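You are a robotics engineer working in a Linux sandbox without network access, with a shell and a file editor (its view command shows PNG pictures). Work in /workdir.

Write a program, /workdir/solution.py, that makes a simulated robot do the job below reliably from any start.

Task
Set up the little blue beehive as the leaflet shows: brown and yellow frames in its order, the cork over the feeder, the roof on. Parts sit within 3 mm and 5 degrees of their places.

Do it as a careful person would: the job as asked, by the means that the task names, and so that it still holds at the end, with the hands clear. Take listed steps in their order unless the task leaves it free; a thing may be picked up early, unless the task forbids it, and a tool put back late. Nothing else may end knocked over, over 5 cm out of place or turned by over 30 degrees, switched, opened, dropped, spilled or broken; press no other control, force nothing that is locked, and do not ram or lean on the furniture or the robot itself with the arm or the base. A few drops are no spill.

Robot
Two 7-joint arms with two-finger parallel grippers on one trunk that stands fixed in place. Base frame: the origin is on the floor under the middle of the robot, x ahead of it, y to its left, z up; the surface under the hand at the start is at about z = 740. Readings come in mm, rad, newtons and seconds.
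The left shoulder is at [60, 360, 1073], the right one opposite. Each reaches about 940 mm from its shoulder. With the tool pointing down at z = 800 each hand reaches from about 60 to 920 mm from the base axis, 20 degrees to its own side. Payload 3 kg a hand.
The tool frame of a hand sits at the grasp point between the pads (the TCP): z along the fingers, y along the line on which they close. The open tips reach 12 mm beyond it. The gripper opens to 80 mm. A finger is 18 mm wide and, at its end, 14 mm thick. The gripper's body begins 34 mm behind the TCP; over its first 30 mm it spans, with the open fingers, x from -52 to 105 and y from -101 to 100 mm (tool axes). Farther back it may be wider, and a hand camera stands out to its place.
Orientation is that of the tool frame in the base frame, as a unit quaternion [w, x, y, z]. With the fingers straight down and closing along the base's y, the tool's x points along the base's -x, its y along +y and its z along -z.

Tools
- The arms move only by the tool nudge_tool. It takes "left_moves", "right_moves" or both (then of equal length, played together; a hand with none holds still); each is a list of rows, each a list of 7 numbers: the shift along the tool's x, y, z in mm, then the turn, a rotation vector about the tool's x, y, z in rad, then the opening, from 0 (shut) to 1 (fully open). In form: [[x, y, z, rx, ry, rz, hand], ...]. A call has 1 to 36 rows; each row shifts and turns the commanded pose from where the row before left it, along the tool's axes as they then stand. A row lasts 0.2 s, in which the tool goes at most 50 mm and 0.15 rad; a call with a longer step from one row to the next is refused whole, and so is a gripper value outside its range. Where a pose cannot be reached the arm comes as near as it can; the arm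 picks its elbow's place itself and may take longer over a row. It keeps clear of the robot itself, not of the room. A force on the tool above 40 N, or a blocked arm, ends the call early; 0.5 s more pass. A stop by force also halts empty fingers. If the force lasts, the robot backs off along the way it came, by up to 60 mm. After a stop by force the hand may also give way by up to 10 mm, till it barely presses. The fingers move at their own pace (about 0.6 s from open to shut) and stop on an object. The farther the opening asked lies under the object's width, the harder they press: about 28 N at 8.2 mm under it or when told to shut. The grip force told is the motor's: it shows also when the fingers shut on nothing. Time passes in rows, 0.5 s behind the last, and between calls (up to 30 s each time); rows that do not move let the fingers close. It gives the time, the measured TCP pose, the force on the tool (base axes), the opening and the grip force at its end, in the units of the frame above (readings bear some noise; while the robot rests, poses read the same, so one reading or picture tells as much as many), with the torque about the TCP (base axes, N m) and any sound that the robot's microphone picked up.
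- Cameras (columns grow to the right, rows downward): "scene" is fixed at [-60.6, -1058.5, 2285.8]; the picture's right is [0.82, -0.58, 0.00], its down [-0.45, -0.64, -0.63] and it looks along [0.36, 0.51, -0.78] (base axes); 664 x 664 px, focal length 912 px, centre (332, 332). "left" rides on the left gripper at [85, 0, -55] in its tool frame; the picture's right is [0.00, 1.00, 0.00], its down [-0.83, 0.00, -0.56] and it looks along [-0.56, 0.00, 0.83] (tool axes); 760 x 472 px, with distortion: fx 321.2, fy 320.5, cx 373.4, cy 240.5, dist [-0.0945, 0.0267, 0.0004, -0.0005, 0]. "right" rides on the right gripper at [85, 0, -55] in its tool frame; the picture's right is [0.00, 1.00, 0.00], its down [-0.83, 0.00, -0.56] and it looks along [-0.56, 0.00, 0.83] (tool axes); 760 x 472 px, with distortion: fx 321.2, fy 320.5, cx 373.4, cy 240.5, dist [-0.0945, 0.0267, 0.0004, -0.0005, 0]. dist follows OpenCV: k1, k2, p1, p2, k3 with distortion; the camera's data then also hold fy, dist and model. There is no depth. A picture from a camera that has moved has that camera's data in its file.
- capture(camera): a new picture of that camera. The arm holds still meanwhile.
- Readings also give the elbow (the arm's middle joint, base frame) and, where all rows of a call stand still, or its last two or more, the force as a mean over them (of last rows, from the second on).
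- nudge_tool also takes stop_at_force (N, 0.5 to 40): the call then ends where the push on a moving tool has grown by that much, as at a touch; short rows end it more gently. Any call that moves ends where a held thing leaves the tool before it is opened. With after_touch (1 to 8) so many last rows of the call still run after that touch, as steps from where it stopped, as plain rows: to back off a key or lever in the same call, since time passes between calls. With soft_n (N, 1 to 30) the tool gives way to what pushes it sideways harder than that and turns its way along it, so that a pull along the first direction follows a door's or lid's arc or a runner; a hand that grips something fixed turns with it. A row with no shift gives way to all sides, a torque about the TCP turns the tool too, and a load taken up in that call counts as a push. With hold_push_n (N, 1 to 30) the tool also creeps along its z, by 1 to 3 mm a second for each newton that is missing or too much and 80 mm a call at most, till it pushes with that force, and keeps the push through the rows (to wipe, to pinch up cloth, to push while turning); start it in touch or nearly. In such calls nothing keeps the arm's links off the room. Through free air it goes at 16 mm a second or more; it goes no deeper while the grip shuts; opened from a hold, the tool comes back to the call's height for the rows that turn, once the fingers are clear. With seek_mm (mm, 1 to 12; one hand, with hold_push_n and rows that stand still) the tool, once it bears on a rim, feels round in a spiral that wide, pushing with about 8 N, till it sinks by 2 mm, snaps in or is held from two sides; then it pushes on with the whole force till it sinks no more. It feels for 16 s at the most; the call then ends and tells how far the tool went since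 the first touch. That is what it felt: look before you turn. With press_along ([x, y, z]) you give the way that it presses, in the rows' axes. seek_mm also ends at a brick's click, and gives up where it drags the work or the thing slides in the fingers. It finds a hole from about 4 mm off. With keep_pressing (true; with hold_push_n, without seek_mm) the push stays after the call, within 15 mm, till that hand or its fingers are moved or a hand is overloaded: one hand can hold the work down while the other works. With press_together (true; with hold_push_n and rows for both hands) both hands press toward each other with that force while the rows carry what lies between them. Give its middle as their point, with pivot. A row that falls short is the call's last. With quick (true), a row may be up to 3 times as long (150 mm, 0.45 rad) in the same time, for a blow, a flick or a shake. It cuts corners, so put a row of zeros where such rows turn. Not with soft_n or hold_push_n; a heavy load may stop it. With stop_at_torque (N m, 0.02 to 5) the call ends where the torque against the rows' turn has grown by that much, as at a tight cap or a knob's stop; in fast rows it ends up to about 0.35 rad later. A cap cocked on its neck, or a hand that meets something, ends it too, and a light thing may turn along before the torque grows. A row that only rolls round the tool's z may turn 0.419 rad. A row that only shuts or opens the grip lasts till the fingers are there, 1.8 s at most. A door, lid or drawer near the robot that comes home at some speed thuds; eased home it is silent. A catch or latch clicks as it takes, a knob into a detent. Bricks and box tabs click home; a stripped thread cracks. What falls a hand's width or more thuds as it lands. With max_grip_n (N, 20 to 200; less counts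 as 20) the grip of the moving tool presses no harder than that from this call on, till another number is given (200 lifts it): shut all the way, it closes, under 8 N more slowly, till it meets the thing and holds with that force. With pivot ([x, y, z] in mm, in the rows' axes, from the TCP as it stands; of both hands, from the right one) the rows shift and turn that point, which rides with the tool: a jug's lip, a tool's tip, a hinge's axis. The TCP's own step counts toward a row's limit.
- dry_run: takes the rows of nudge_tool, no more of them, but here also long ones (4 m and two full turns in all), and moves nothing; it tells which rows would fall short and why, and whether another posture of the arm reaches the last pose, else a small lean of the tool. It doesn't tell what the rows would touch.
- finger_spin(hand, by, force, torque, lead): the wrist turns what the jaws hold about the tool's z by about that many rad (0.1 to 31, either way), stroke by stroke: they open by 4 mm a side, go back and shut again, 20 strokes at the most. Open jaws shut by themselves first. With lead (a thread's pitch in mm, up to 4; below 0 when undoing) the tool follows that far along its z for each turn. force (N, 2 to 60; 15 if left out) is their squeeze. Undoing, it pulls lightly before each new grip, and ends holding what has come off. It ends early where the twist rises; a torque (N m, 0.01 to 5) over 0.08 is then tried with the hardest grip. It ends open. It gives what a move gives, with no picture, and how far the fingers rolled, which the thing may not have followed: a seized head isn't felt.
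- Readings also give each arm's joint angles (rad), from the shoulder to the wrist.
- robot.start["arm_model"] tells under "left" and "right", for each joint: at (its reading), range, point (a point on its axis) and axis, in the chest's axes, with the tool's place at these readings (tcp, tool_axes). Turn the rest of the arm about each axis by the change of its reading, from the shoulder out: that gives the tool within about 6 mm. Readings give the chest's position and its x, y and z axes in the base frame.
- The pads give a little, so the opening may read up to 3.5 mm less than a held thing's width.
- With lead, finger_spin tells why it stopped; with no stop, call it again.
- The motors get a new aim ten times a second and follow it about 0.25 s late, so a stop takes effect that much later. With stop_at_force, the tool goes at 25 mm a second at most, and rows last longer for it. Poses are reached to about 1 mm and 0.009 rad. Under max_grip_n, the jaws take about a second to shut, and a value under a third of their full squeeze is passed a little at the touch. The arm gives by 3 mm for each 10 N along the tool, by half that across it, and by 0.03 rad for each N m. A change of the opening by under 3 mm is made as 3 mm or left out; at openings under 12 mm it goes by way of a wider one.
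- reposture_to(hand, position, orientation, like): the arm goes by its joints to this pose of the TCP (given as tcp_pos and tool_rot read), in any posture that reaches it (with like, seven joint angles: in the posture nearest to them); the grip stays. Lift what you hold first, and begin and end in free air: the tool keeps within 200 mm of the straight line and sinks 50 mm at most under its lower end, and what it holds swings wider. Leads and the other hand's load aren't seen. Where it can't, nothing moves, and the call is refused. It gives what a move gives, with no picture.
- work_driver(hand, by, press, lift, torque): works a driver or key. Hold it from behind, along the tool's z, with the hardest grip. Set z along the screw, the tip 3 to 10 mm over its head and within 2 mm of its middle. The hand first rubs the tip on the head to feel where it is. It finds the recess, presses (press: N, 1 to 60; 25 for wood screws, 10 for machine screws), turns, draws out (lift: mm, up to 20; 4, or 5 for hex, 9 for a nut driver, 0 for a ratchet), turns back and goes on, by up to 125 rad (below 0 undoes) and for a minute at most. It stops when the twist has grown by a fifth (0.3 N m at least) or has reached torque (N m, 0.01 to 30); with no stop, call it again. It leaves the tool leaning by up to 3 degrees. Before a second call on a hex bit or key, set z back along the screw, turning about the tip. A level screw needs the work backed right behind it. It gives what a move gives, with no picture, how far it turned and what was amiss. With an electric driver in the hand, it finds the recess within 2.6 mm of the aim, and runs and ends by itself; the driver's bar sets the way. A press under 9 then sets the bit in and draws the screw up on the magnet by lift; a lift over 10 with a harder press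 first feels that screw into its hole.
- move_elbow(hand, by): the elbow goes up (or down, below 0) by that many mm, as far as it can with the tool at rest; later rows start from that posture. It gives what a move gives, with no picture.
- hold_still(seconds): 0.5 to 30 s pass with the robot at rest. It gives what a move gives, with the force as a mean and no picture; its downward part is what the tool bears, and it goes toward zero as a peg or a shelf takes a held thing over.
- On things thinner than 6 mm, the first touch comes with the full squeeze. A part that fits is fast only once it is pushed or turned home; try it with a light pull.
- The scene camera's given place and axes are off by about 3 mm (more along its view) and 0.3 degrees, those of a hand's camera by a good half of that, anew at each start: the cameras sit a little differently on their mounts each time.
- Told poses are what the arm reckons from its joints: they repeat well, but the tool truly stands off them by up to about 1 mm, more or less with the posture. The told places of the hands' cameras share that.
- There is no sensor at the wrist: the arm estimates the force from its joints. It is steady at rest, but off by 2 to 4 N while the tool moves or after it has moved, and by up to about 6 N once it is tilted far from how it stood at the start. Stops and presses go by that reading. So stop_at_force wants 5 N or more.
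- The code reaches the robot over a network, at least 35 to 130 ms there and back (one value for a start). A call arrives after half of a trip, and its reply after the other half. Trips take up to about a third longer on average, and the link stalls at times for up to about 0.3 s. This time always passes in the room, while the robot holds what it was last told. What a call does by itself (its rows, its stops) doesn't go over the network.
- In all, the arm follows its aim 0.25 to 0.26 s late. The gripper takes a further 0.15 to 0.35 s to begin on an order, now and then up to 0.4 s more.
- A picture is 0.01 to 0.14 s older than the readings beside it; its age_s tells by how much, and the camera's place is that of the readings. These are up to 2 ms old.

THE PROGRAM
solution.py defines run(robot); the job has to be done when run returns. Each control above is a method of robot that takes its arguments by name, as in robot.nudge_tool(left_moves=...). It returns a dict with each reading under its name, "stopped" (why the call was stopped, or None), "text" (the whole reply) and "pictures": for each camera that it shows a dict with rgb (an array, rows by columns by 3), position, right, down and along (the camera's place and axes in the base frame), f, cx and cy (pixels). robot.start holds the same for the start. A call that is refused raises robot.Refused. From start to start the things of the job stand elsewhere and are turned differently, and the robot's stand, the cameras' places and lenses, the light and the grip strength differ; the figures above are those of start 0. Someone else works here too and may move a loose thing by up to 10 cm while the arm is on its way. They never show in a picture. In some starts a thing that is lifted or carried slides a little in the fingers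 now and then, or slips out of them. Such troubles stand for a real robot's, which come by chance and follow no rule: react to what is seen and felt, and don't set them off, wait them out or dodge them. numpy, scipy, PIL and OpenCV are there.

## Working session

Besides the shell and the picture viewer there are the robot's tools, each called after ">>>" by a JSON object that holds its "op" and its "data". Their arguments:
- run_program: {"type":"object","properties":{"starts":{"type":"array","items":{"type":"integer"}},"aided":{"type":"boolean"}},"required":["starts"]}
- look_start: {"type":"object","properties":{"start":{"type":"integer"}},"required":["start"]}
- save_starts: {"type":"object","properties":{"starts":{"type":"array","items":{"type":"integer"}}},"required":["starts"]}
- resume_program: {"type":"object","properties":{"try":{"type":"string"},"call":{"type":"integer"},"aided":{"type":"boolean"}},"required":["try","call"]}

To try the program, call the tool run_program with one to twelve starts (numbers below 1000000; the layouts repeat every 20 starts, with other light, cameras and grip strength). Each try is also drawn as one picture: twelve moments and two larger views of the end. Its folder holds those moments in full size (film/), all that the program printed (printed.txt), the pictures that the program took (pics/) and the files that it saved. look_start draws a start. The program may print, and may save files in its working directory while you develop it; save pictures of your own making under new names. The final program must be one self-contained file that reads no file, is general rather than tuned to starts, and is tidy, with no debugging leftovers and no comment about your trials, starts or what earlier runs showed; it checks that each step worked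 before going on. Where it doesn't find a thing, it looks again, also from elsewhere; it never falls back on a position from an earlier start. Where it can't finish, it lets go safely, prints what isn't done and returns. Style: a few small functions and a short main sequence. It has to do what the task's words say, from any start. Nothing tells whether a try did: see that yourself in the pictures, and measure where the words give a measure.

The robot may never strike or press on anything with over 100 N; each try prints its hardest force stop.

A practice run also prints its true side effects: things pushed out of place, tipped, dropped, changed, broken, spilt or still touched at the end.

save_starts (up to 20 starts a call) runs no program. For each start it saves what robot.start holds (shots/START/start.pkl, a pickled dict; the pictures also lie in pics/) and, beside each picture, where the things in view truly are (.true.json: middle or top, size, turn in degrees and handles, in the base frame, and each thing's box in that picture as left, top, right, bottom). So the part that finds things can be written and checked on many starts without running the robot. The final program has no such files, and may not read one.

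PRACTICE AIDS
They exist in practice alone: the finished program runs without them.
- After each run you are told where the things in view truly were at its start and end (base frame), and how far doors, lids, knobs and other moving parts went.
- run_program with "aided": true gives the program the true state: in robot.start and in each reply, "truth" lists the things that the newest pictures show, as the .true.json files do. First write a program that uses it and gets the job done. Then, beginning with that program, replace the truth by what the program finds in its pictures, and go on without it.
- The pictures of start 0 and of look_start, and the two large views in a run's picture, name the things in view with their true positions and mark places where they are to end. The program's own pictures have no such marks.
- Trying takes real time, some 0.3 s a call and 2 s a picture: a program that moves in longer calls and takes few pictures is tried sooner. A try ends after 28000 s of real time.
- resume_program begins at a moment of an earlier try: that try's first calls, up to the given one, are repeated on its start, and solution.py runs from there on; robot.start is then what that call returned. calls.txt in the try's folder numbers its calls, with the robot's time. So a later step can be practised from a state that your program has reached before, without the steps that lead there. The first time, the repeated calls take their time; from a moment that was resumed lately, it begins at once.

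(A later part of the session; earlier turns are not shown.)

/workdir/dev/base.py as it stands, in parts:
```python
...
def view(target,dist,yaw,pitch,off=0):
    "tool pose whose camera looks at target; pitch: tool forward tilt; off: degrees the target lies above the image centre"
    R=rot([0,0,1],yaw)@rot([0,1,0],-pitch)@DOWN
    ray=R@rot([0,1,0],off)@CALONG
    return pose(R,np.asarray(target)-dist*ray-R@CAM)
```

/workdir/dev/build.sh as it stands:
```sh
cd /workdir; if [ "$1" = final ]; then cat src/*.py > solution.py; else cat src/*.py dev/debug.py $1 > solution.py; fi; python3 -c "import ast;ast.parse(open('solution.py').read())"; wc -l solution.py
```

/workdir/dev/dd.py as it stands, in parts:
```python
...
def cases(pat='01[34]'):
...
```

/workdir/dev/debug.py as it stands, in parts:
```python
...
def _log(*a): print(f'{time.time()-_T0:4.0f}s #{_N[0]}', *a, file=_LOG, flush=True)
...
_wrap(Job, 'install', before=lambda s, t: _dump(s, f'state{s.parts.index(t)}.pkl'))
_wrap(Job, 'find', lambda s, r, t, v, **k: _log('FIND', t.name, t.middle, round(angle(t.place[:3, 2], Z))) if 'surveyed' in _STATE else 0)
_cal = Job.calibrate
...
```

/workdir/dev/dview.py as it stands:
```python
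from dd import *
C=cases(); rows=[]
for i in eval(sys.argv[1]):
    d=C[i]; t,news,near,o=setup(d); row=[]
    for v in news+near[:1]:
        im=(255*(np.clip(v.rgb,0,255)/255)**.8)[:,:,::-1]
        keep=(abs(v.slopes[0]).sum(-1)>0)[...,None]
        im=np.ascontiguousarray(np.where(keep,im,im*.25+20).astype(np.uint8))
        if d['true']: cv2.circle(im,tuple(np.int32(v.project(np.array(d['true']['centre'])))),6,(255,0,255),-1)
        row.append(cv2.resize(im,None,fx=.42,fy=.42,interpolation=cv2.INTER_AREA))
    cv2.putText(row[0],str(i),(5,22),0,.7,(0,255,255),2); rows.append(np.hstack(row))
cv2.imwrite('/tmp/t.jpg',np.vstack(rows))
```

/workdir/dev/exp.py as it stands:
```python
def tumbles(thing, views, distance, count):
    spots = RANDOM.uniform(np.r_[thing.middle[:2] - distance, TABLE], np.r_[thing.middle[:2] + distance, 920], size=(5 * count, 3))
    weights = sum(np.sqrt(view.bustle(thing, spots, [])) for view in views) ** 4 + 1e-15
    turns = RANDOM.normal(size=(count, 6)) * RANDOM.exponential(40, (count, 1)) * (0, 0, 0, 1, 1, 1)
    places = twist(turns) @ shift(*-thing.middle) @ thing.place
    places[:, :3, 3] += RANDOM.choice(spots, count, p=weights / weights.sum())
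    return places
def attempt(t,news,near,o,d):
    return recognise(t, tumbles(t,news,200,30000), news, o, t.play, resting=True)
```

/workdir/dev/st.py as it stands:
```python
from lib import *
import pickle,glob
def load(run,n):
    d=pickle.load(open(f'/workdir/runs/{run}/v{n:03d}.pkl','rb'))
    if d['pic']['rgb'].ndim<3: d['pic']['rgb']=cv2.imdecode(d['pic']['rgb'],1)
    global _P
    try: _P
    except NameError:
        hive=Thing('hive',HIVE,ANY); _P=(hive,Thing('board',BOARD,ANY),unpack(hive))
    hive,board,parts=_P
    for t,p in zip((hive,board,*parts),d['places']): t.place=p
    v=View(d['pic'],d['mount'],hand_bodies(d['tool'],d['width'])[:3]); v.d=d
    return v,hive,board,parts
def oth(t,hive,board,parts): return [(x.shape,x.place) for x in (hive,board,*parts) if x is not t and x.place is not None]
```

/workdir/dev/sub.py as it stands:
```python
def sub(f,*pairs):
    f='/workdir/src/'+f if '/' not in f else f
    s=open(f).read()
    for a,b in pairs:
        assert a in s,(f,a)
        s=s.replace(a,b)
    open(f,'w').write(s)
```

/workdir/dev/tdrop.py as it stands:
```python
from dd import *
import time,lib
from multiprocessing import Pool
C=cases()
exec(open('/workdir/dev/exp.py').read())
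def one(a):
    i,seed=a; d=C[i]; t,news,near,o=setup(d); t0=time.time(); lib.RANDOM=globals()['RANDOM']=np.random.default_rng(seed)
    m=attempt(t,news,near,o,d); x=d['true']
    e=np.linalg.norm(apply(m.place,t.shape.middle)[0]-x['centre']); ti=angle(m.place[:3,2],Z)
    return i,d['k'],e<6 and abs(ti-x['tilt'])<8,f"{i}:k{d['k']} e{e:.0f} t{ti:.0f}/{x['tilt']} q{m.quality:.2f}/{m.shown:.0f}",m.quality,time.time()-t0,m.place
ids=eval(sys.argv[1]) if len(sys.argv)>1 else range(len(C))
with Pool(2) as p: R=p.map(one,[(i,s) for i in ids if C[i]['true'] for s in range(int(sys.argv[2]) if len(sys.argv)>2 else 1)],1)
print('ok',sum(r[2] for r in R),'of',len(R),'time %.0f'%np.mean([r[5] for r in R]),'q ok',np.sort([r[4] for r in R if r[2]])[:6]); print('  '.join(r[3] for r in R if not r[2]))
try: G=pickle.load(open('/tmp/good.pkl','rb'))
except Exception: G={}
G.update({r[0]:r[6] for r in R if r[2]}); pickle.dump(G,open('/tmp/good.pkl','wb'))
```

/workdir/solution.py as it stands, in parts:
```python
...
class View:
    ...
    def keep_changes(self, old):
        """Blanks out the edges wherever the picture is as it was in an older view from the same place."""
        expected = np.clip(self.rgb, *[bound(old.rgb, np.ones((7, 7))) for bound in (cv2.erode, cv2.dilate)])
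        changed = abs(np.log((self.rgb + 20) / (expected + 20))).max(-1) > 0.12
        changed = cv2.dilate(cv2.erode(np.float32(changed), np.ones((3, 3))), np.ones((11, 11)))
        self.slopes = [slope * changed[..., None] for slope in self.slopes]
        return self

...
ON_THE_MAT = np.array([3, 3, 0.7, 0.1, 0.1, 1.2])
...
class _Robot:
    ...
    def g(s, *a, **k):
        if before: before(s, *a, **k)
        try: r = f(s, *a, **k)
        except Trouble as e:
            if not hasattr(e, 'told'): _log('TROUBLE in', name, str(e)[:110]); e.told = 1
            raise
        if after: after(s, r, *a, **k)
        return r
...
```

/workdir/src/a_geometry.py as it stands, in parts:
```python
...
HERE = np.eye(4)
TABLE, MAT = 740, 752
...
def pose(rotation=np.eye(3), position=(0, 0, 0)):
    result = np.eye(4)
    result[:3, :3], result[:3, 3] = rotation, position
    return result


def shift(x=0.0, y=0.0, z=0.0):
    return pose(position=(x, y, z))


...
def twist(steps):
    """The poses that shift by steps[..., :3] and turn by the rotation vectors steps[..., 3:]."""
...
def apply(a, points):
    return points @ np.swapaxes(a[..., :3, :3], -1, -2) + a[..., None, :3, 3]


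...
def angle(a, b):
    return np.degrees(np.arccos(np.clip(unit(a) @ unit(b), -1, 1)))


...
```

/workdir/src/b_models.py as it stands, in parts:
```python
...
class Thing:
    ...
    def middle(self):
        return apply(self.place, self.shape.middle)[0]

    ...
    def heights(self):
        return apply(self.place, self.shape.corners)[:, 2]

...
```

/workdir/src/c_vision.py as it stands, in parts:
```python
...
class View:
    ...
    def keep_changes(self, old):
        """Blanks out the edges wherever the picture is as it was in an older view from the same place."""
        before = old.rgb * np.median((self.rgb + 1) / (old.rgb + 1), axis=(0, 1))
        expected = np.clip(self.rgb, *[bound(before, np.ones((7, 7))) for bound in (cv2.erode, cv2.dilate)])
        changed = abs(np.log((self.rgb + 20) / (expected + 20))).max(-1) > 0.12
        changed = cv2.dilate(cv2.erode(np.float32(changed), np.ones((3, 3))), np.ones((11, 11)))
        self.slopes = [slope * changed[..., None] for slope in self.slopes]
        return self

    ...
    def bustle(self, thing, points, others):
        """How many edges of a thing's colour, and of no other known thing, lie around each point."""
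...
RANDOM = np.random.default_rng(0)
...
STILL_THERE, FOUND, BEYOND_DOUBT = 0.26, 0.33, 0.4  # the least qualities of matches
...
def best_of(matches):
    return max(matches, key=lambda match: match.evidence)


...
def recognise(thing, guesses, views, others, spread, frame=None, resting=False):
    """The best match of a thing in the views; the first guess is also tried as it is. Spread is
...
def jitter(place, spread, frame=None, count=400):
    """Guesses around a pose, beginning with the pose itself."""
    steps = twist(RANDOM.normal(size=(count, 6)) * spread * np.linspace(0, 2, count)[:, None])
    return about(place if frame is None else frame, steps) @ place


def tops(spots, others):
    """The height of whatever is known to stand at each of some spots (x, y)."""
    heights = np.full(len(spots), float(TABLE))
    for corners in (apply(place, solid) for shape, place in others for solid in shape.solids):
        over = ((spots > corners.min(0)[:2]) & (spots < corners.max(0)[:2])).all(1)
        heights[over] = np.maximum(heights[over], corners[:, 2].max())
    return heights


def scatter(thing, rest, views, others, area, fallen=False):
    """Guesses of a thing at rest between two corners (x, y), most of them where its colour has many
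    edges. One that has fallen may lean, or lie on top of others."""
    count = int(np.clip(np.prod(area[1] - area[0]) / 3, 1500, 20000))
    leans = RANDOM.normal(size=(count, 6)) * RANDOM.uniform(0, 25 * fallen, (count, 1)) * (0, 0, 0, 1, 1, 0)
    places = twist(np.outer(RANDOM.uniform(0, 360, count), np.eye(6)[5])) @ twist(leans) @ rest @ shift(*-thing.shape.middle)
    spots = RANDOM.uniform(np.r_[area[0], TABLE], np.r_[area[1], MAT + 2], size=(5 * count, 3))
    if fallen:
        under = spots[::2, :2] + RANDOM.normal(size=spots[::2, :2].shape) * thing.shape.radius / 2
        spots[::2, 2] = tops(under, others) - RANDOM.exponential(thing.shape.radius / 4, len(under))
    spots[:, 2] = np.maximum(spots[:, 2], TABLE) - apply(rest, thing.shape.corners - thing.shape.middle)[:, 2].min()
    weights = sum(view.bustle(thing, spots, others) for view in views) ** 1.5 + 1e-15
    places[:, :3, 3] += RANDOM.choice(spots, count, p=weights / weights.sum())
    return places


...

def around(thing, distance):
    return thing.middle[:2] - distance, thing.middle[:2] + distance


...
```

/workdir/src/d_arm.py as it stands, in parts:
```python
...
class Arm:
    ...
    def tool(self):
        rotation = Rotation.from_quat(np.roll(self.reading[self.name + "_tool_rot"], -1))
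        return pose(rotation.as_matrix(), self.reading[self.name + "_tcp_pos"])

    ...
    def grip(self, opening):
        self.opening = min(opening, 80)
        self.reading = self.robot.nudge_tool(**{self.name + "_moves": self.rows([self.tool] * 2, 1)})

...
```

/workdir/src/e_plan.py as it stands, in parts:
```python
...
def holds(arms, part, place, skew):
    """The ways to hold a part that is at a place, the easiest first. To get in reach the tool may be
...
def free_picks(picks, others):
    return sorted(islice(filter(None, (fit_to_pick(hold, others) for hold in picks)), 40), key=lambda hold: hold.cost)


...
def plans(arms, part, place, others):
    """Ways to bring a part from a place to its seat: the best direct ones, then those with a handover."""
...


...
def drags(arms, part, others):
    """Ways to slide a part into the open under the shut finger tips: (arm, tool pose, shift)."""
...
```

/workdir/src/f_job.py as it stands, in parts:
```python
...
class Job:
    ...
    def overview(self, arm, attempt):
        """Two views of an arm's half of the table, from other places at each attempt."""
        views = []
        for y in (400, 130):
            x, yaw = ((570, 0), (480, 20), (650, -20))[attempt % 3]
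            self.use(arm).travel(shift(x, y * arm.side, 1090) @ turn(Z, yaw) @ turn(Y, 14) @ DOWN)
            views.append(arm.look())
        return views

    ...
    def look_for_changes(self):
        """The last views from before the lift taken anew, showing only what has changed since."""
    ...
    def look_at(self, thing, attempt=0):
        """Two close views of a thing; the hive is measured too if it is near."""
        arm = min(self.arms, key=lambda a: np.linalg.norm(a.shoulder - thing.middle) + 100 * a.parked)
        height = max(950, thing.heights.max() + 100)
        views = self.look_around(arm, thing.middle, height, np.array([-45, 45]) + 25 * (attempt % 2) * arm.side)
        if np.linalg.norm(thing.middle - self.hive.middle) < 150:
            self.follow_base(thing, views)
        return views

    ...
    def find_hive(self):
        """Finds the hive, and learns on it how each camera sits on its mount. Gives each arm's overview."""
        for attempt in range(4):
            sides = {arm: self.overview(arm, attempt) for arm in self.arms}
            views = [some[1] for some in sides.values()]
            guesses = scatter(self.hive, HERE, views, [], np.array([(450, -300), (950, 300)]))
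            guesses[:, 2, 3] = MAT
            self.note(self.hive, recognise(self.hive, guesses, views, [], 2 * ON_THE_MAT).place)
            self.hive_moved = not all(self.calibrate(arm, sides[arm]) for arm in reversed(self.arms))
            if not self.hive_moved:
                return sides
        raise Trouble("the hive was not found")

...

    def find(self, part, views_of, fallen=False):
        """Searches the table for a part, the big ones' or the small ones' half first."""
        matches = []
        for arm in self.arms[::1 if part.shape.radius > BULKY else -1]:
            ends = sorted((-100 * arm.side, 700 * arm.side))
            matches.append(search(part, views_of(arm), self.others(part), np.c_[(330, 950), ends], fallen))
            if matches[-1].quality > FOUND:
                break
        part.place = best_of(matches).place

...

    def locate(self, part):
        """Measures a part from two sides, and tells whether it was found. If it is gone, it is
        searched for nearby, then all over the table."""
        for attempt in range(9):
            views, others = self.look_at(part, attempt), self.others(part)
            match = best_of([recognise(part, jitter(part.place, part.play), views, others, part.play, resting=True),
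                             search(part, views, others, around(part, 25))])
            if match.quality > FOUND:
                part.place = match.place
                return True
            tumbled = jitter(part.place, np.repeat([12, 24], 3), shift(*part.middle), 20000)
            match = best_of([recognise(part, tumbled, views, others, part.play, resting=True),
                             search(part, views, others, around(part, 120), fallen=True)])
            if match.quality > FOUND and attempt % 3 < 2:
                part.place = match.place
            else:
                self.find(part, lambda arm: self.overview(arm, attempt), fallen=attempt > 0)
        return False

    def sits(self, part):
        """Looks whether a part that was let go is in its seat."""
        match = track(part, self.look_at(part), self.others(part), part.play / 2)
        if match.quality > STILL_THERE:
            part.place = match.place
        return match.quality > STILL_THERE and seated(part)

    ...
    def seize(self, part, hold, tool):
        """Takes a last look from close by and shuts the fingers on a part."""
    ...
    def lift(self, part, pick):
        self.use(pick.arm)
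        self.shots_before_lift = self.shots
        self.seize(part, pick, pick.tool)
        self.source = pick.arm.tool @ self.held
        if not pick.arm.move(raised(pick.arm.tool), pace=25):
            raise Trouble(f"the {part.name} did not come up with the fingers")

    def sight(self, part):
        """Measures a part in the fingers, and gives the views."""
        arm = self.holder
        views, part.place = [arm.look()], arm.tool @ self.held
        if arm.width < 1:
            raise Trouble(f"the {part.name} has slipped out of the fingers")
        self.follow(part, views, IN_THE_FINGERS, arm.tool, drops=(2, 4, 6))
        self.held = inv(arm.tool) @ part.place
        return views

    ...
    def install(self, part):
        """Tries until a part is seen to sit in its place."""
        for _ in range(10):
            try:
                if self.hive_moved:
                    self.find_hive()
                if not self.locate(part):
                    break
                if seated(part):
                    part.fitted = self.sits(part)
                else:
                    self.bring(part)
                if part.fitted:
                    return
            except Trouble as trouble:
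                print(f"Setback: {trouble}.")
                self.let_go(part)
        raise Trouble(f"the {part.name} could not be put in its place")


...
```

```bash
cd /workdir/dev; export OMP_NUM_THREADS=1; cat >> exp.py <<'E'
def attempt(t,news,near,o,d):
    m = recognise(t, tumbles(t,news,200,30000), news, o, t.play, resting=True)
    views = news + near
    for size in (3, 1.5):
        m = recognise(t, jitter(m.place, t.play*size, shift(*apply(m.place,t.shape.middle)[0]), 3000), views, o, t.play, resting=True)
    return m
E
time python3 tdrop.py "(2,10,14,21,22,24,25,27,28)" 2; python3 dview.py "(10,22,27)"
```

```text
ok 11 of 18 time 29 q ok [0.4  0.4  0.44 0.44 0.47 0.47]
10:k7 e39 t48/9 q0.25/2181  14:k0 e8 t38/101 q0.20/3657  14:k0 e1 t79/101 q0.45/2708  22:k7 e90 t21/47 q0.42/3531  22:k7 e103 t39/47 q0.22/1275  27:k6 e50 t89/82 q0.00/744  27:k6 e33 t81/82 q0.03/1114
real	4m29.479s
user	8m36.248s
sys	0m8.119s
```

View /tmp/t.jpg

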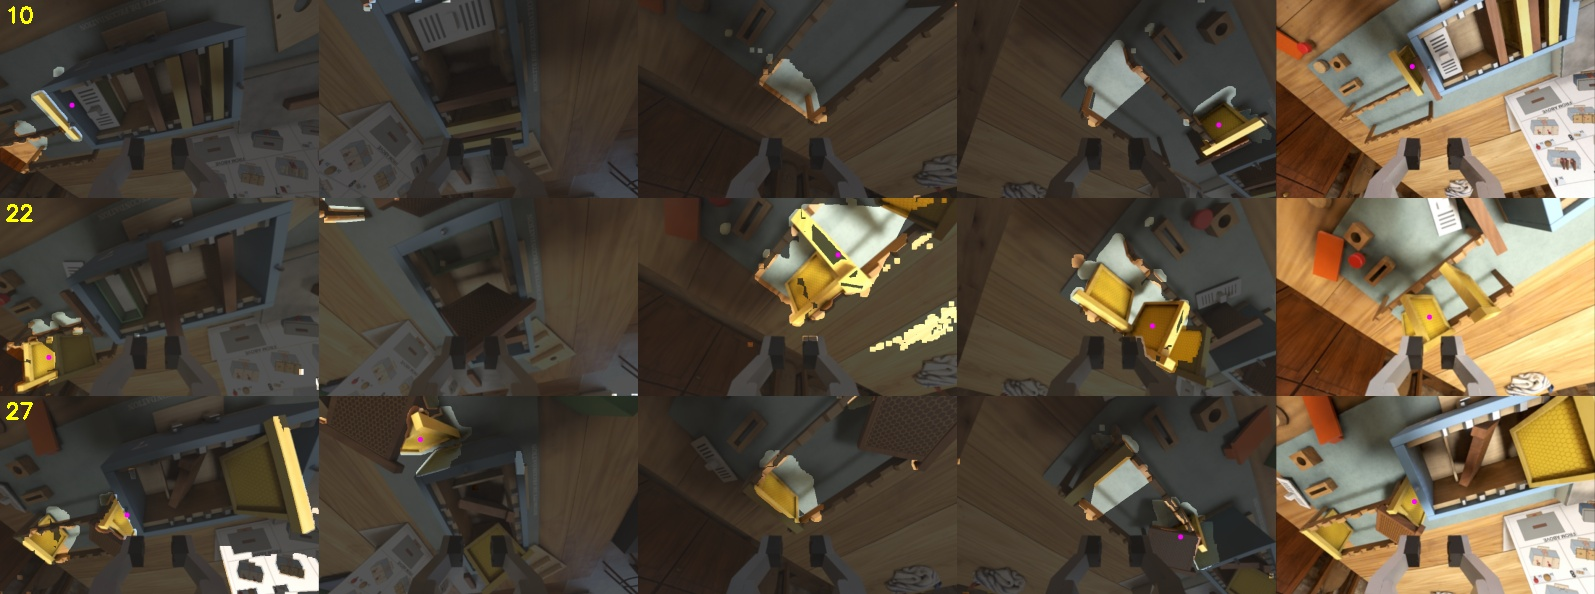

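```bash
cd /workdir/dev; export OMP_NUM_THREADS=1; python3 - <<'E'
from sub import sub
s=open('/workdir/src/c_vision.py').read()
a=s.index('def scatter('); b=s.index('def around(')
s=s[:a]+'''def busy_spots(thing, views, others, low, high, count):
    """Places for a thing's middle between two corners, most of them where its colour has many edges."""
    spots = RANDOM.uniform(low, high, size=(5 * count, 3))
    weights = sum(np.sqrt(view.bustle(thing, spots, others)) for view in views) ** 3.5 + 1e-15
    return RANDOM.choice(spots, count, p=weights / weights.sum())


def scatter(thing, rest, views, others, area):
    """Guesses of a thing at rest on the table or the mat, between two corners (x, y)."""
    count = int(np.clip(np.prod(area[1] - area[0]) / 3, 1500, 20000))
    places = twist(np.outer(RANDOM.uniform(0, 360, count), np.eye(6)[5])) @ rest @ shift(*-thing.shape.middle)
    height = -apply(places[0], thing.shape.corners)[:, 2].min()
    places[:, :3, 3] += busy_spots(thing, views, others, [*area[0], TABLE + height], [*area[1], MAT + 2 + height], count)
    return places


def search(thing, views, others, area):
    """The best match of a thing at rest in an area. Its other rests are tried unless it is plainly upright."""
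    matches = []
    for rest in thing.rests:
        guesses = scatter(thing, rest, views, others, np.array(area, float))
        matches.append(recognise(thing, guesses, views, others, thing.play, resting=True))
        if matches[0].quality > 0.6 and matches[0].shown > 500:
            break
    return best_of(matches)


def hunt(thing, views, others, count=30000):
    """The best match of a thing that may have tumbled into any pose near where it was."""
    (low, high), alike = around(thing, 180), [other for other in others if other[0] is thing.shape]
    turns = RANDOM.normal(size=(count, 6)) * RANDOM.exponential(40, (count, 1)) * (0, 0, 0, 1, 1, 1)
    guesses = twist(turns) @ shift(*-thing.middle) @ thing.place
    guesses[:, :3, 3] += busy_spots(thing, views, alike, [*low, TABLE], [*high, 920], count)
    for size in (3, 1.5, 0):
        match = recognise(thing, guesses, views, others, thing.play, resting=True)
        guesses = jitter(match.place, size * thing.play, count=3000)
    return match


'''+s[b:]
a=s.index('def tops('); b=s.index('def busy_spots(')
s=s[:a]+s[b:]
open('/workdir/src/c_vision.py','w').write(s)
s=open('/workdir/src/f_job.py').read()
a=s.index('    def locate('); b=s.index('    def sits(')
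s=s[:a]+'''    def locate(self, part):
        """Measures a part from two sides, and tells whether it was found. If it is gone or has been
        lifted, it is searched for nearby; if that fails, all over the table."""
        changes = self.look_for_changes()
        for attempt in range(9):
            views, others, expected = self.look_at(part, attempt) + changes * (attempt < 6), self.others(part), part.middle
            match = best_of([recognise(part, jitter(part.place, part.play), views, others, part.play, resting=True),
                             search(part, views, others, around(part, 25))])
            if match.quality < (SURE if changes else FOUND):
                match = best_of([match, hunt(part, views, others), search(part, views, others, around(part, 120))])
            if match.quality > STILL_THERE:
                part.place = match.place
            if match.quality > FOUND and np.linalg.norm(part.middle - expected) < 45:
                return True
            if attempt % 3 == (2 if match.quality > STILL_THERE or changes else attempt % 3):
                self.find(part, lambda arm: self.overview(arm, attempt // 2))
        return False

'''+s[b:]
open('/workdir/src/f_job.py','w').write(s)
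E
cat > exp.py <<'E'
def attempt(t,news,near,o,d):
    views=news+near
    return best_of([hunt(t, views, o)])
E
time python3 tdrop.py
```

```text
ok 24 of 29 time 33 q ok [0.3  0.44 0.46 0.47 0.47 0.47]
13:k0 e15 t1/90 q0.12/3479  14:k0 e139 t61/101 q0.00/0  22:k7 e90 t21/47 q0.41/3503  23:k0 e2 t16/90 q0.17/2760  27:k6 e155 t62/82 q0.01/749
real	8m28.900s
user	15m53.076s
sys	0m16.061s
```

```bash
cd /workdir/dev; export OMP_NUM_THREADS=1; python3 - <<'E'
from sub import sub
s=open('/workdir/src/f_job.py').read()
a=s.index('    def locate('); b=s.index('    def sits(')
s=s[:a]+'''    def locate(self, part):
        """Measures a part from close by, and tells whether it was found. If it is gone or has been
        lifted, it is searched for around where it was, and by turns all over the table."""
        changes, last = self.look_for_changes(), part.place
        for attempt in range(10):
            views, others, expected = self.look_at(part, attempt // 2) + changes, self.others(part), part.middle
            match = best_of([recognise(part, jitter(part.place, part.play), views, others, part.play, resting=True),
                             search(part, views, others, around(part, 25))])
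            if changes or match.quality < FOUND:
                match = best_of([match, hunt(part, views, others), search(part, views, others, around(part, 150))])
            if match.quality > FOUND:
                part.place = match.place
                if np.linalg.norm(part.middle - expected) < 45:
                    return True
            elif attempt % 2:
                part.place = last
            else:
                self.find(part, lambda arm: self.overview(arm, attempt // 2))
        return False

'''+s[b:]
open('/workdir/src/f_job.py','w').write(s)
sub('f_job.py',
('np.array([-45, 45]) + 25 * (attempt % 2) * arm.side','np.array([-45, 45]) + (0, -25, 25)[attempt % 3] * arm.side'),
('def find(self, part, views_of, fallen=False):','def find(self, part, views_of):'),
('np.c_[(330, 950), ends], fallen)','np.c_[(330, 950), ends])'),
('''                if arm.width < 1:
                    part.place = shift(z=tops(part.middle[None, :2], self.others(part))[0] - part.heights.min()) @ part.place
''',''),
('''        views = []
        for arm, tool, arm.opening, old in self.shots_before_lift:
''','''        views, shots, self.shots_before_lift = [], self.shots_before_lift, []
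        for arm, tool, arm.opening, old in shots:
'''),
('''        self.shots_before_lift = self.shots
        self.seize(part, pick, pick.tool)
        self.source = pick.arm.tool @ self.held
''','''        self.seize(part, pick, pick.tool)
        self.source, self.shots_before_lift = pick.arm.tool @ self.held, self.shots
'''),
('''        """Tries until a part is seen to sit in its place."""
''','''        """Tries until a part is seen to sit in its place."""
        self.shots_before_lift = []
'''),
('guesses = scatter(self.hive, HERE, views, [], np.array([(450, -300), (950, 300)]))','guesses = scatter(self.hive, HERE, views, [], np.array([(450, -300), (950, 300)]))'))
sub('c_vision.py',
('''        """Blanks out the edges wherever the picture is as it was in an older view from the same place."""''',
 '''        """Makes searches pass over whatever looks as it did in an older view from the same place."""'''),
('''        self.slopes = [slope * changed[..., None] for slope in self.slopes]''','''        self.edges_by_direction *= changed[..., None]'''))
sub('/workdir/dev/debug.py',("lambda s, r, t, v, **k: _log('FIND'","lambda s, r, t, v: _log('FIND'"))
E
cat > tplan.py <<'E'
from dd import *
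import time
C=cases(); G=pickle.load(open('/tmp/good.pkl','rb'))
class R: start=pickle.load(open('/workdir/shots/0/start.pkl','rb'))
arms=Arm(R,'left'),Arm(R,'right')
def show(h): return f"{h.arm.name[0]} c{h.cost:.0f} {(h.grip.pose[:3,3]).round()} tilt{angle(h.tool[:3,2],-Z):.0f}"
for i in sorted(G):
    d=C[i]; _,hive,board,parts=load(d['run'],d['near'][-1]); t=parts[d['k']]; t.place=G[i]; o=oth(t,hive,board,parts)
    if t.base.place is None: continue
    if t.base is not hive: t.base.place=hive.place@t.base.seat
    t0=time.time(); p=next(plans(arms,t,t.place,o),None)
    if p: s=show(p.pick)+' > '+show(p.put)+(' RELAY' if p.relay else '')
    else:
        f=free_picks(holds(arms,t,t.place,14),o); s='UNWEDGE '+show(f[0]) if f else 'DRAG '+str(next(drags(arms,t,o),[0,0,None])[2])
    print(i,d['k'],t.middle.round(),'tilt',round(angle(t.place[:3,2],Z)),s,'%.0fs'%(time.time()-t0))
E
python3 tplan.py | sed -E 's/ +/ /g'
```

```text
0 0 [ 754. -127. 874.] tilt 35 r c2 [-30. 20. 74.] tilt35 > r c0 [-30. 20. 74.] tilt0 4s
1 1 [ 548. -271. 764.] tilt 0 r c0 [ 0. 0. 24.] tilt0 > r c0 [ 0. 0. 24.] tilt0 3s
2 5 [655. 59. 824.] tilt 3 DRAG None 43s
3 6 [ 649. -126. 875.] tilt 34 r c2 [-1. 0. 97.] tilt27 > r c3 [-1. 0. 97.] tilt7 3s
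4 7 [ 696. -212. 802.] tilt 6 r c2 [ 1. 0. 99.] tilt2 > r c3 [ 1. 0. 99.] tilt7 3s
5 8 [ 557. -236. 763.] tilt 80 l c8 [ 6. -1. 57.] tilt13 > r c0 [-18. 0. 85.] tilt0 RELAY 10s
6 9 [594. 238. 767.] tilt 0 l c0 [ 0. -30. 25.] tilt0 > l c0 [ 0. -30. 25.] tilt0 1s
7 4 [ 793. -136. 798.] tilt 1 DRAG [-63.64 -63.64 0. ] 61s
8 5 [756. 111. 825.] tilt 2 DRAG None 33s
9 6 [755. 58. 832.] tilt 1 l c7 [ 1. 0. 99.] tilt7 > l c3 [ 1. 0. 99.] tilt7 3s
10 7 [ 759. -165. 798.] tilt 11 r c1 [ 1. 0. 97.] tilt13 > r c1 [ 1. 0. 97.] tilt7 2s
11 8 [ 414. -227. 756.] tilt 90 l c3 [ 0. 25. 41.] tilt39 > r c0 [-18. 0. 85.] tilt0 RELAY 2s
12 0 [ 412. -120. 762.] tilt 91 l c4 [ 2. 17. 37.] tilt15 > r c1 [-30. 20. 74.] tilt7 RELAY 3s
13 0 [ 583. -166. 797.] tilt 89 l c7 [-2. 20. 77.] tilt54 > l c6 [-2. 20. 77.] tilt35 2s
15 0 [655. -87. 869.] tilt 33 r c1 [30. 20. 74.] tilt26 > r c1 [30. 20. 74.] tilt7 3s
16 1 [ 730. -192. 765.] tilt 1 DRAG None 103s
17 2 [753. 75. 830.] tilt 3 l c0 [ 1. 0. 97.] tilt4 > l c0 [ 1. 0. 97.] tilt7 2s
18 3 [752. -7. 879.] tilt 33 r c2 [-2. 0. 98.] tilt20 > r c1 [-2. 0. 98.] tilt14 2s
19 4 [ 768. -163. 798.] tilt 13 r c1 [-1. 0. 97.] tilt15 > r c1 [-1. 0. 97.] tilt7 2s
20 5 [ 844. -239. 857.] tilt 40 r c16 [36. 0. 99.] tilt7 > r c8 [36. 0. 99.] tilt35 2s
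21 6 [ 843. -321. 851.] tilt 71 r c10 [58. -8. 86.] tilt29 > l c0 [-1. 0. 97.] tilt7 RELAY 2s
23 0 [ 450. -107. 787.] tilt 90 l c4 [45. 0. 32.] tilt15 > r c0 [30. 20. 74.] tilt0 RELAY 3s
24 3 [651. 49. 878.] tilt 34 l c2 [ 1. 0. 97.] tilt28 > l c0 [ 1. 0. 97.] tilt7 2s
25 4 [ 746. -150. 850.] tilt 71 r c5 [58. 8. 86.] tilt25 > l c1 [-1. 0. 97.] tilt7 RELAY 2s
26 5 [651. 110. 878.] tilt 38 l c3 [16. 0. 99.] tilt32 > l c5 [16. 0. 99.] tilt7 5s
28 7 [ 745. -200. 854.] tilt 74 r c5 [60. 8. 86.] tilt17 > l c0 [ 0. 0. 96.] tilt0 RELAY 1s
```

```bash
cd /workdir; sh dev/build.sh; python3 -m pyflakes solution.py 2>/dev/null | head
cd dev; OMP_NUM_THREADS=1 python3 - <<'E'
from st import *
# smoke test of survey pieces with the new scatter
import time
run='012_start5'; vs=[load(run,n)[0] for n in (1,2,3,4)]
_,hive,board,parts=load(run,12)
t0=time.time(); g=scatter(hive,HERE,[vs[1],vs[3]],[],np.array([(450,-300),(950,300)])); g[:,2,3]=MAT
m=recognise(hive,g,[vs[1],vs[3]],[],2*ON_THE_MAT); print(m.place[:3,3],hive.place[:3,3],m.quality)
for k in (0,1,8,9,10,11,12):
    t=parts[k]; side=1 if k in (9,12) else -1
    m=search(t,vs[:2] if side>0 else vs[2:],oth(t,hive,board,parts),np.c_[(330,950),sorted((-100*side,700*side))]); print(t.name,apply(m.place,t.shape.middle)[0]-t.middle,round(m.quality,2))
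print(time.time()-t0)
E
```

```text
1324 solution.py
[655.     8.77 749.56] [654.63  10.43 751.98] 0.5370828859210072
feeder [-0.9  -2.69  0.2 ] 0.52
feeder lid [-0.79 -3.09  1.11] 0.66
entrance gate [-0.62 -3.27  2.68] 0.57
crown board [ 0.29 -0.99 -2.39] 0.71
cork [ 0.08 -4.66  3.44] 0.5
queen cell plug [-0.6  -4.22  4.29] 0.55
roof [-0.62 -1.41 -2.46] 0.55
87.4712598323822
```

>>> {"op": "run_program", "data": {"starts": [8,9,10,11,12,16,17,18,19,2], "aided": true}}

```text
start 8: the program ran to its end; ended at 1077 s after 448 calls; force stops 0; side effects: none; picture: runs/014_start8/film.png
truly, at the start (base frame, mm): yellow foundation frame middle [845.0, -325.0, 803.0], turned -90.0 degrees; brown comb frame middle [845.0, -205.0, 803.0], turned -90.0 degrees; yellow foundation frame middle [845.0, -365.0, 803.0], turned -90.0 degrees; brown comb frame middle [845.0, -245.0, 803.0], turned -90.0 degrees; brown comb frame middle [845.0, -285.0, 803.0], turned -90.0 degrees; yellow foundation frame middle [845.0, -405.0, 803.0], turned -90.0 degrees; hive feeder middle [579.0, -199.0, 777.0], turned 165.0 degrees; feeder lid middle [699.0, -281.0, 765.0], turned 76.0 degrees; entrance gate middle [644.0, -433.0, 757.0], turned 27.0 degrees; crown board middle [643.0, 309.0, 767.0], turned 119.0 degrees; queen cell plug middle [691.0, -376.0, 775.0], turned -170.0 degrees; cork bung middle [576.0, -351.0, 752.0], turned -168.0 degrees; hive roof middle [882.0, 330.0, 784.0], turned -90.0 degrees; hive body middle [737.0, 10.0, 818.0], turned -90.0 degrees; hive parts board middle [795.0, 10.0, 793.0], turned -90.0 degrees
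truly, at the end (base frame, mm): entrance gate middle [674.0, 11.0, 810.0], turned -90.0 degrees; hive roof middle [755.0, 9.0, 898.0], turned -90.0 degrees
truly, parts that move: yellow gift box front wall turns from 90 (shut) to 0 (open) degrees: -0 at the start, -0 to -0 on the way, -0 at the end
Setback: the yellow frame did not come up with the fingers.
The hive is set up.

start 9: the program ran to its end; ended at 1067 s after 425 calls; force stops 0; side effects: none; picture: runs/014_start9/film.png
truly, at the start (base frame, mm): yellow foundation frame middle [745.0, -275.0, 803.0], turned -90.0 degrees; brown comb frame middle [745.0, -155.0, 803.0], turned -90.0 degrees; yellow foundation frame middle [745.0, -315.0, 803.0], turned -90.0 degrees; brown comb frame middle [745.0, -195.0, 803.0], turned -90.0 degrees; brown comb frame middle [745.0, -235.0, 803.0], turned -90.0 degrees; yellow foundation frame middle [745.0, -355.0, 803.0], turned -90.0 degrees; hive feeder middle [479.0, -125.0, 784.0], turned -64.0 degrees; feeder lid middle [625.0, -420.0, 762.0], turned 67.0 degrees; entrance gate middle [516.0, -208.0, 753.0], turned 90.0 degrees; crown board middle [521.0, 432.0, 767.0], turned -57.0 degrees; queen cell plug middle [492.0, -362.0, 763.0], turned -139.0 degrees; cork bung middle [479.0, -303.0, 752.0], turned -31.0 degrees; hive roof middle [782.0, 380.0, 784.0], turned -90.0 degrees; hive body middle [637.0, 60.0, 818.0], turned -90.0 degrees; hive parts board middle [695.0, 60.0, 793.0], turned -90.0 degrees
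truly, at the end (base frame, mm): entrance gate middle [574.0, 62.0, 810.0], turned -90.0 degrees; hive roof middle [655.0, 62.0, 898.0], turned -90.0 degrees
Setback: the brown frame has slipped out of the fingers.
The hive is set up.

start 10: the program ran to its end; ended at 923 s after 389 calls; force stops 0; side effects: none; picture: runs/014_start10/film.png
truly, at the start (base frame, mm): yellow foundation frame middle [845.0, -375.0, 803.0], turned -90.0 degrees; brown comb frame middle [845.0, -255.0, 803.0], turned -90.0 degrees; yellow foundation frame middle [845.0, -415.0, 803.0], turned -90.0 degrees; brown comb frame middle [845.0, -295.0, 803.0], turned -90.0 degrees; brown comb frame middle [845.0, -335.0, 803.0], turned -90.0 degrees; yellow foundation frame middle [845.0, -455.0, 803.0], turned -90.0 degrees; hive feeder middle [696.0, -240.0, 789.0], turned -90.0 degrees; feeder lid middle [623.0, -319.0, 765.0], turned 116.0 degrees; entrance gate middle [613.0, -181.0, 753.0], turned 66.0 degrees; crown board middle [592.0, 235.0, 765.0], turned -170.0 degrees; queen cell plug middle [595.0, -418.0, 763.0], turned 22.0 degrees; cork bung middle [632.0, -487.0, 764.0], turned -79.0 degrees; hive roof middle [868.0, 333.0, 784.0], turned 97.0 degrees; hive body middle [737.0, -40.0, 818.0], turned -90.0 degrees
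truly, at the end (base frame, mm): entrance gate middle [673.0, -38.0, 810.0], turned -90.0 degrees; hive roof middle [755.0, -37.0, 898.0], turned 90.0 degrees
truly, parts that move: yellow gift box right front ear turns from 90 (shut) to 0 (open) degrees: -0 at the start, -0 to -0 on the way, -0 at the end; yellow gift box front wall turns from 90 (shut) to 0 (open) degrees: -0 at the start, -0 to -0 on the way, -0 at the end
The hive is set up.

start 11: the program ran to its end; ended at 890 s after 376 calls; force stops 0; side effects: none; picture: runs/014_start11/film.png
truly, at the start (base frame, mm): yellow foundation frame middle [745.0, -375.0, 803.0], turned -90.0 degrees; brown comb frame middle [745.0, -255.0, 803.0], turned -90.0 degrees; yellow foundation frame middle [745.0, -415.0, 803.0], turned -90.0 degrees; brown comb frame middle [745.0, -295.0, 803.0], turned -90.0 degrees; brown comb frame middle [745.0, -335.0, 803.0], turned -90.0 degrees; yellow foundation frame middle [745.0, -455.0, 803.0], turned -90.0 degrees; hive feeder middle [635.0, -253.0, 789.0], turned -13.0 degrees; feeder lid middle [491.0, -322.0, 760.0], turned -89.0 degrees; entrance gate middle [624.0, -425.0, 797.0], turned -90.0 degrees; crown board middle [591.0, 315.0, 767.0], turned -77.0 degrees; queen cell plug middle [576.0, -354.0, 775.0], turned -115.0 degrees; cork bung middle [502.0, -412.0, 752.0], turned 135.0 degrees; hive roof middle [782.0, 280.0, 784.0], turned -90.0 degrees; hive body middle [637.0, -40.0, 818.0], turned -90.0 degrees; hive parts board middle [695.0, -40.0, 793.0], turned -90.0 degrees
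truly, at the end (base frame, mm): entrance gate middle [573.0, -39.0, 810.0], turned -90.0 degrees; hive roof middle [655.0, -38.0, 898.0], turned -90.0 degrees
The hive is set up.

start 12: the program ran to its end; ended at 555 s after 157 calls; force stops 0; side effects: none; picture: runs/014_start12/film.png
truly, at the start (base frame, mm): yellow foundation frame middle [845.0, -325.0, 803.0], turned -90.0 degrees; brown comb frame middle [845.0, -205.0, 803.0], turned -90.0 degrees; yellow foundation frame middle [845.0, -365.0, 803.0], turned -90.0 degrees; brown comb frame middle [845.0, -245.0, 803.0], turned -90.0 degrees; brown comb frame middle [845.0, -285.0, 803.0], turned -90.0 degrees; yellow foundation frame middle [845.0, -405.0, 803.0], turned -90.0 degrees; hive feeder middle [577.0, -154.0, 783.0], turned 119.0 degrees; feeder lid middle [623.0, -289.0, 765.0], turned 92.0 degrees; entrance gate middle [548.0, -457.0, 745.0], turned -77.0 degrees; crown board middle [675.0, 385.0, 767.0], turned -74.0 degrees; queen cell plug middle [592.0, -393.0, 763.0], turned 107.0 degrees; cork bung middle [646.0, -405.0, 764.0], turned -18.0 degrees; hive roof middle [882.0, 330.0, 784.0], turned -90.0 degrees; hive body middle [737.0, 10.0, 818.0], turned -90.0 degrees; hive parts board middle [795.0, 10.0, 793.0], turned -90.0 degrees
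truly, at the end (base frame, mm): yellow foundation frame middle [845.0, -325.0, 803.0], turned -90.0 degrees; brown comb frame middle [845.0, -205.0, 803.0], turned -90.0 degrees; yellow foundation frame middle [845.0, -365.0, 803.0], turned -90.0 degrees; brown comb frame middle [845.0, -245.0, 803.0], turned -90.0 degrees; brown comb frame middle [845.0, -285.0, 803.0], turned -90.0 degrees; yellow foundation frame middle [845.0, -405.0, 803.0], turned -90.0 degrees; hive feeder middle [575.0, -154.0, 783.0], turned 121.0 degrees; feeder lid middle [623.0, -289.0, 765.0], turned 92.0 degrees; entrance gate middle [548.0, -457.0, 745.0], turned -77.0 degrees; crown board middle [675.0, 385.0, 767.0], turned -74.0 degrees; queen cell plug middle [592.0, -393.0, 763.0], turned 107.0 degrees; cork bung middle [646.0, -405.0, 764.0], turned -18.0 degrees; hive roof middle [882.0, 330.0, 784.0], turned -90.0 degrees
truly, parts that move: yellow gift box front wall turns from 90 (shut) to 0 (open) degrees: -0 at the start, -0 to -0 on the way, -0 at the end
  return _methods._mean(a, axis=axis, dtype=dtype,
  ret = ret.dtype.type(ret / rcount)
Setback: the right arm stopped short (stopped in row 4 (right hand): the force on the tool changed by as much as was asked; the commanded pose now lies on the row's line, as far along as the tool got).
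Setback: the feeder is not where it was.
Setback: the feeder is not where it was.
Setback: the feeder is not where it was.
Setback: the right arm stopped short (stopped in row 4 (right hand): the force on the tool changed by as much as was asked; the commanded pose now lies on the row's line, as far along as the tool got).
Setback: the feeder is not where it was.
Setback: the feeder is not where it was.
Setback: the feeder is not where it was.
Setback: the feeder is not where it was.
Setback: the feeder is not where it was.
Stopped: the feeder could not be put in its place. Not done: feeder, feeder lid, brown frame, brown frame, brown frame, yellow frame, yellow frame, yellow frame, entrance gate, crown board, cork, queen cell plug, roof.

start 16: the program ran to its end; ended at 1008 s after 427 calls; force stops 0; side effects: none; picture: runs/014_start16/film.png
truly, at the start (base frame, mm): yellow foundation frame middle [745.0, -325.0, 803.0], turned -90.0 degrees; brown comb frame middle [745.0, -205.0, 803.0], turned -90.0 degrees; yellow foundation frame middle [745.0, -365.0, 803.0], turned -90.0 degrees; brown comb frame middle [745.0, -245.0, 803.0], turned -90.0 degrees; brown comb frame middle [745.0, -285.0, 803.0], turned -90.0 degrees; yellow foundation frame middle [745.0, -405.0, 803.0], turned -90.0 degrees; hive feeder middle [479.0, -224.0, 782.0], turned -23.0 degrees; feeder lid middle [609.0, -229.0, 765.0], turned -131.0 degrees; entrance gate middle [517.0, -436.0, 750.0], turned -43.0 degrees; crown board middle [529.0, 391.0, 767.0], turned 54.0 degrees; queen cell plug middle [499.0, -373.0, 763.0], turned 113.0 degrees; cork bung middle [575.0, -437.0, 764.0], turned 154.0 degrees; hive roof middle [782.0, 330.0, 784.0],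 turned -90.0 degrees; hive body middle [637.0, 10.0, 818.0], turned -90.0 degrees
truly, at the end (base frame, mm): entrance gate middle [573.0, 11.0, 810.0], turned -90.0 degrees; hive roof middle [656.0, 12.0, 898.0], turned -90.0 degrees
truly, parts that move: yellow gift box right front ear turns from 90 (shut) to 0 (open) degrees: -0 at the start, -0 to -0 on the way, -0 at the end; yellow gift box front wall turns from 90 (shut) to 0 (open) degrees: -0 at the start, -0 to -0 on the way, -0 at the end
Setback: the feeder is not where it was.
The hive is set up.

start 17: the program ran to its end; ended at 1014 s after 417 calls; force stops 0; side effects: none; picture: runs/014_start17/film.png
truly, at the start (base frame, mm): yellow foundation frame middle [795.0, -325.0, 803.0], turned -90.0 degrees; brown comb frame middle [795.0, -205.0, 803.0], turned -90.0 degrees; yellow foundation frame middle [795.0, -365.0, 803.0], turned -90.0 degrees; brown comb frame middle [795.0, -245.0, 803.0], turned -90.0 degrees; brown comb frame middle [795.0, -285.0, 803.0], turned -90.0 degrees; yellow foundation frame middle [795.0, -405.0, 803.0], turned -90.0 degrees; hive feeder middle [534.0, -166.0, 777.0], turned 5.0 degrees; feeder lid middle [670.0, -239.0, 765.0], turned 101.0 degrees; entrance gate middle [521.0, -459.0, 745.0], turned -74.0 degrees; crown board middle [553.0, 311.0, 766.0], turned 59.0 degrees; queen cell plug middle [550.0, -299.0, 763.0], turned 90.0 degrees; cork bung middle [519.0, -357.0, 752.0], turned -80.0 degrees; hive roof middle [825.0, 373.0, 784.0], turned -97.0 degrees; hive body middle [687.0, 10.0, 818.0], turned -90.0 degrees; hive parts board middle [745.0, 10.0, 793.0], turned -90.0 degrees
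truly, at the end (base frame, mm): entrance gate middle [624.0, 13.0, 810.0], turned -90.0 degrees; hive roof middle [705.0, 13.0, 898.0], turned -90.0 degrees
truly, parts that move: yellow gift box front wall turns from 90 (shut) to 0 (open) degrees: -0 at the start, -0 to -0 on the way, -0 at the end
The hive is set up.

start 18: the program ran to its end; ended at 997 s after 416 calls; force stops 0; side effects: none; picture: runs/014_start18/film.png
truly, at the start (base frame, mm): yellow foundation frame middle [795.0, -425.0, 803.0], turned -90.0 degrees; brown comb frame middle [795.0, -305.0, 803.0], turned -90.0 degrees; yellow foundation frame middle [795.0, -465.0, 803.0], turned -90.0 degrees; brown comb frame middle [795.0, -345.0, 803.0], turned -90.0 degrees; brown comb frame middle [795.0, -385.0, 803.0], turned -90.0 degrees; yellow foundation frame middle [795.0, -505.0, 803.0], turned -90.0 degrees; hive feeder middle [624.0, -286.0, 789.0], turned 92.0 degrees; feeder lid middle [645.0, -370.0, 765.0], turned -90.0 degrees; entrance gate middle [553.0, -319.0, 750.0], turned -173.0 degrees; crown board middle [556.0, 215.0, 766.0], turned 115.0 degrees; queen cell plug middle [520.0, -415.0, 763.0], turned -132.0 degrees; cork bung middle [557.0, -516.0, 754.0], turned 15.0 degrees; hive roof middle [832.0, 230.0, 784.0], turned -90.0 degrees; hive body middle [687.0, -90.0, 818.0], turned -90.0 degrees
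truly, at the end (base frame, mm): entrance gate middle [623.0, -88.0, 810.0], turned -90.0 degrees; hive roof middle [704.0, -89.0, 898.0], turned -90.0 degrees
The hive is set up.

start 19: the program ran to its end; ended at 1845 s after 682 calls; force stops 0; side effects: none; picture: runs/014_start19/film.png
truly, at the start (base frame, mm): yellow foundation frame middle [745.0, -325.0, 803.0], turned -90.0 degrees; brown comb frame middle [745.0, -205.0, 803.0], turned -90.0 degrees; yellow foundation frame middle [745.0, -365.0, 803.0], turned -90.0 degrees; brown comb frame middle [745.0, -245.0, 803.0], turned -90.0 degrees; brown comb frame middle [745.0, -285.0, 803.0], turned -90.0 degrees; yellow foundation frame middle [745.0, -405.0, 803.0], turned -90.0 degrees; hive feeder middle [559.0, -186.0, 789.0], turned 0.0 degrees; feeder lid middle [595.0, -270.0, 765.0], turned -90.0 degrees; entrance gate middle [479.0, -233.0, 749.0], turned 90.0 degrees; crown board middle [527.0, 378.0, 767.0], turned -19.0 degrees; queen cell plug middle [523.0, -357.0, 775.0], turned 129.0 degrees; cork bung middle [595.0, -438.0, 764.0], turned 16.0 degrees; hive roof middle [782.0, 330.0, 784.0], turned -90.0 degrees; hive body middle [637.0, 10.0, 818.0], turned -90.0 degrees; hive parts board middle [695.0, 10.0, 793.0], turned -90.0 degrees
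truly, at the end (base frame, mm): entrance gate middle [572.0, 10.0, 810.0], turned -90.0 degrees; crown board middle [654.0, 9.0, 887.0], turned -90.0 degrees; queen cell plug middle [471.0, 261.0, 763.0], turned -90.0 degrees; cork bung middle [654.0, -81.0, 884.0], turned 40.0 degrees; hive roof middle [782.0, 330.0, 784.0], turned -90.0 degrees
truly, parts that move: yellow gift box front wall turns from 90 (shut) to 0 (open) degrees: -0 at the start, -0 to -0 on the way, -0 at the end; yellow gift box left front ear turns from 90 (shut) to 0 (open) degrees: -0 at the start, -0 to -0 on the way, -0 at the end
Setback: the queen cell plug did not come up with the fingers.
Stopped: the queen cell plug could not be put in its place. Not done: queen cell plug, roof.

start 2: the program ran to its end; ended at 1154 s after 473 calls; force stops 0; side effects: none; picture: runs/014_start2/film.png
truly, at the start (base frame, mm): yellow foundation frame middle [845.0, -325.0, 803.0], turned -90.0 degrees; brown comb frame middle [845.0, -205.0, 803.0], turned -90.0 degrees; yellow foundation frame middle [845.0, -365.0, 803.0], turned -90.0 degrees; brown comb frame middle [845.0, -245.0, 803.0], turned -90.0 degrees; brown comb frame middle [845.0, -285.0, 803.0], turned -90.0 degrees; yellow foundation frame middle [845.0, -405.0, 803.0], turned -90.0 degrees; hive feeder middle [639.0, -220.0, 789.0], turned -180.0 degrees; feeder lid middle [567.0, -122.0, 753.0], turned 106.0 degrees; entrance gate middle [552.0, -227.0, 745.0], turned -133.0 degrees; crown board middle [633.0, 316.0, 767.0], turned -120.0 degrees; queen cell plug middle [583.0, -428.0, 763.0], turned -76.0 degrees; cork bung middle [680.0, -423.0, 764.0], turned -16.0 degrees; hive roof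 middle [882.0, 330.0, 784.0], turned -90.0 degrees; hive body middle [737.0, 10.0, 818.0], turned -90.0 degrees
truly, at the end (base frame, mm): entrance gate middle [674.0, 12.0, 810.0], turned -90.0 degrees; hive roof middle [756.0, 13.0, 898.0], turned -90.0 degrees
Setback: the feeder did not come up with the fingers.
Setback: the yellow frame has slipped out of the fingers.
Setback: the roof is not where it was.
The hive is set up.
```

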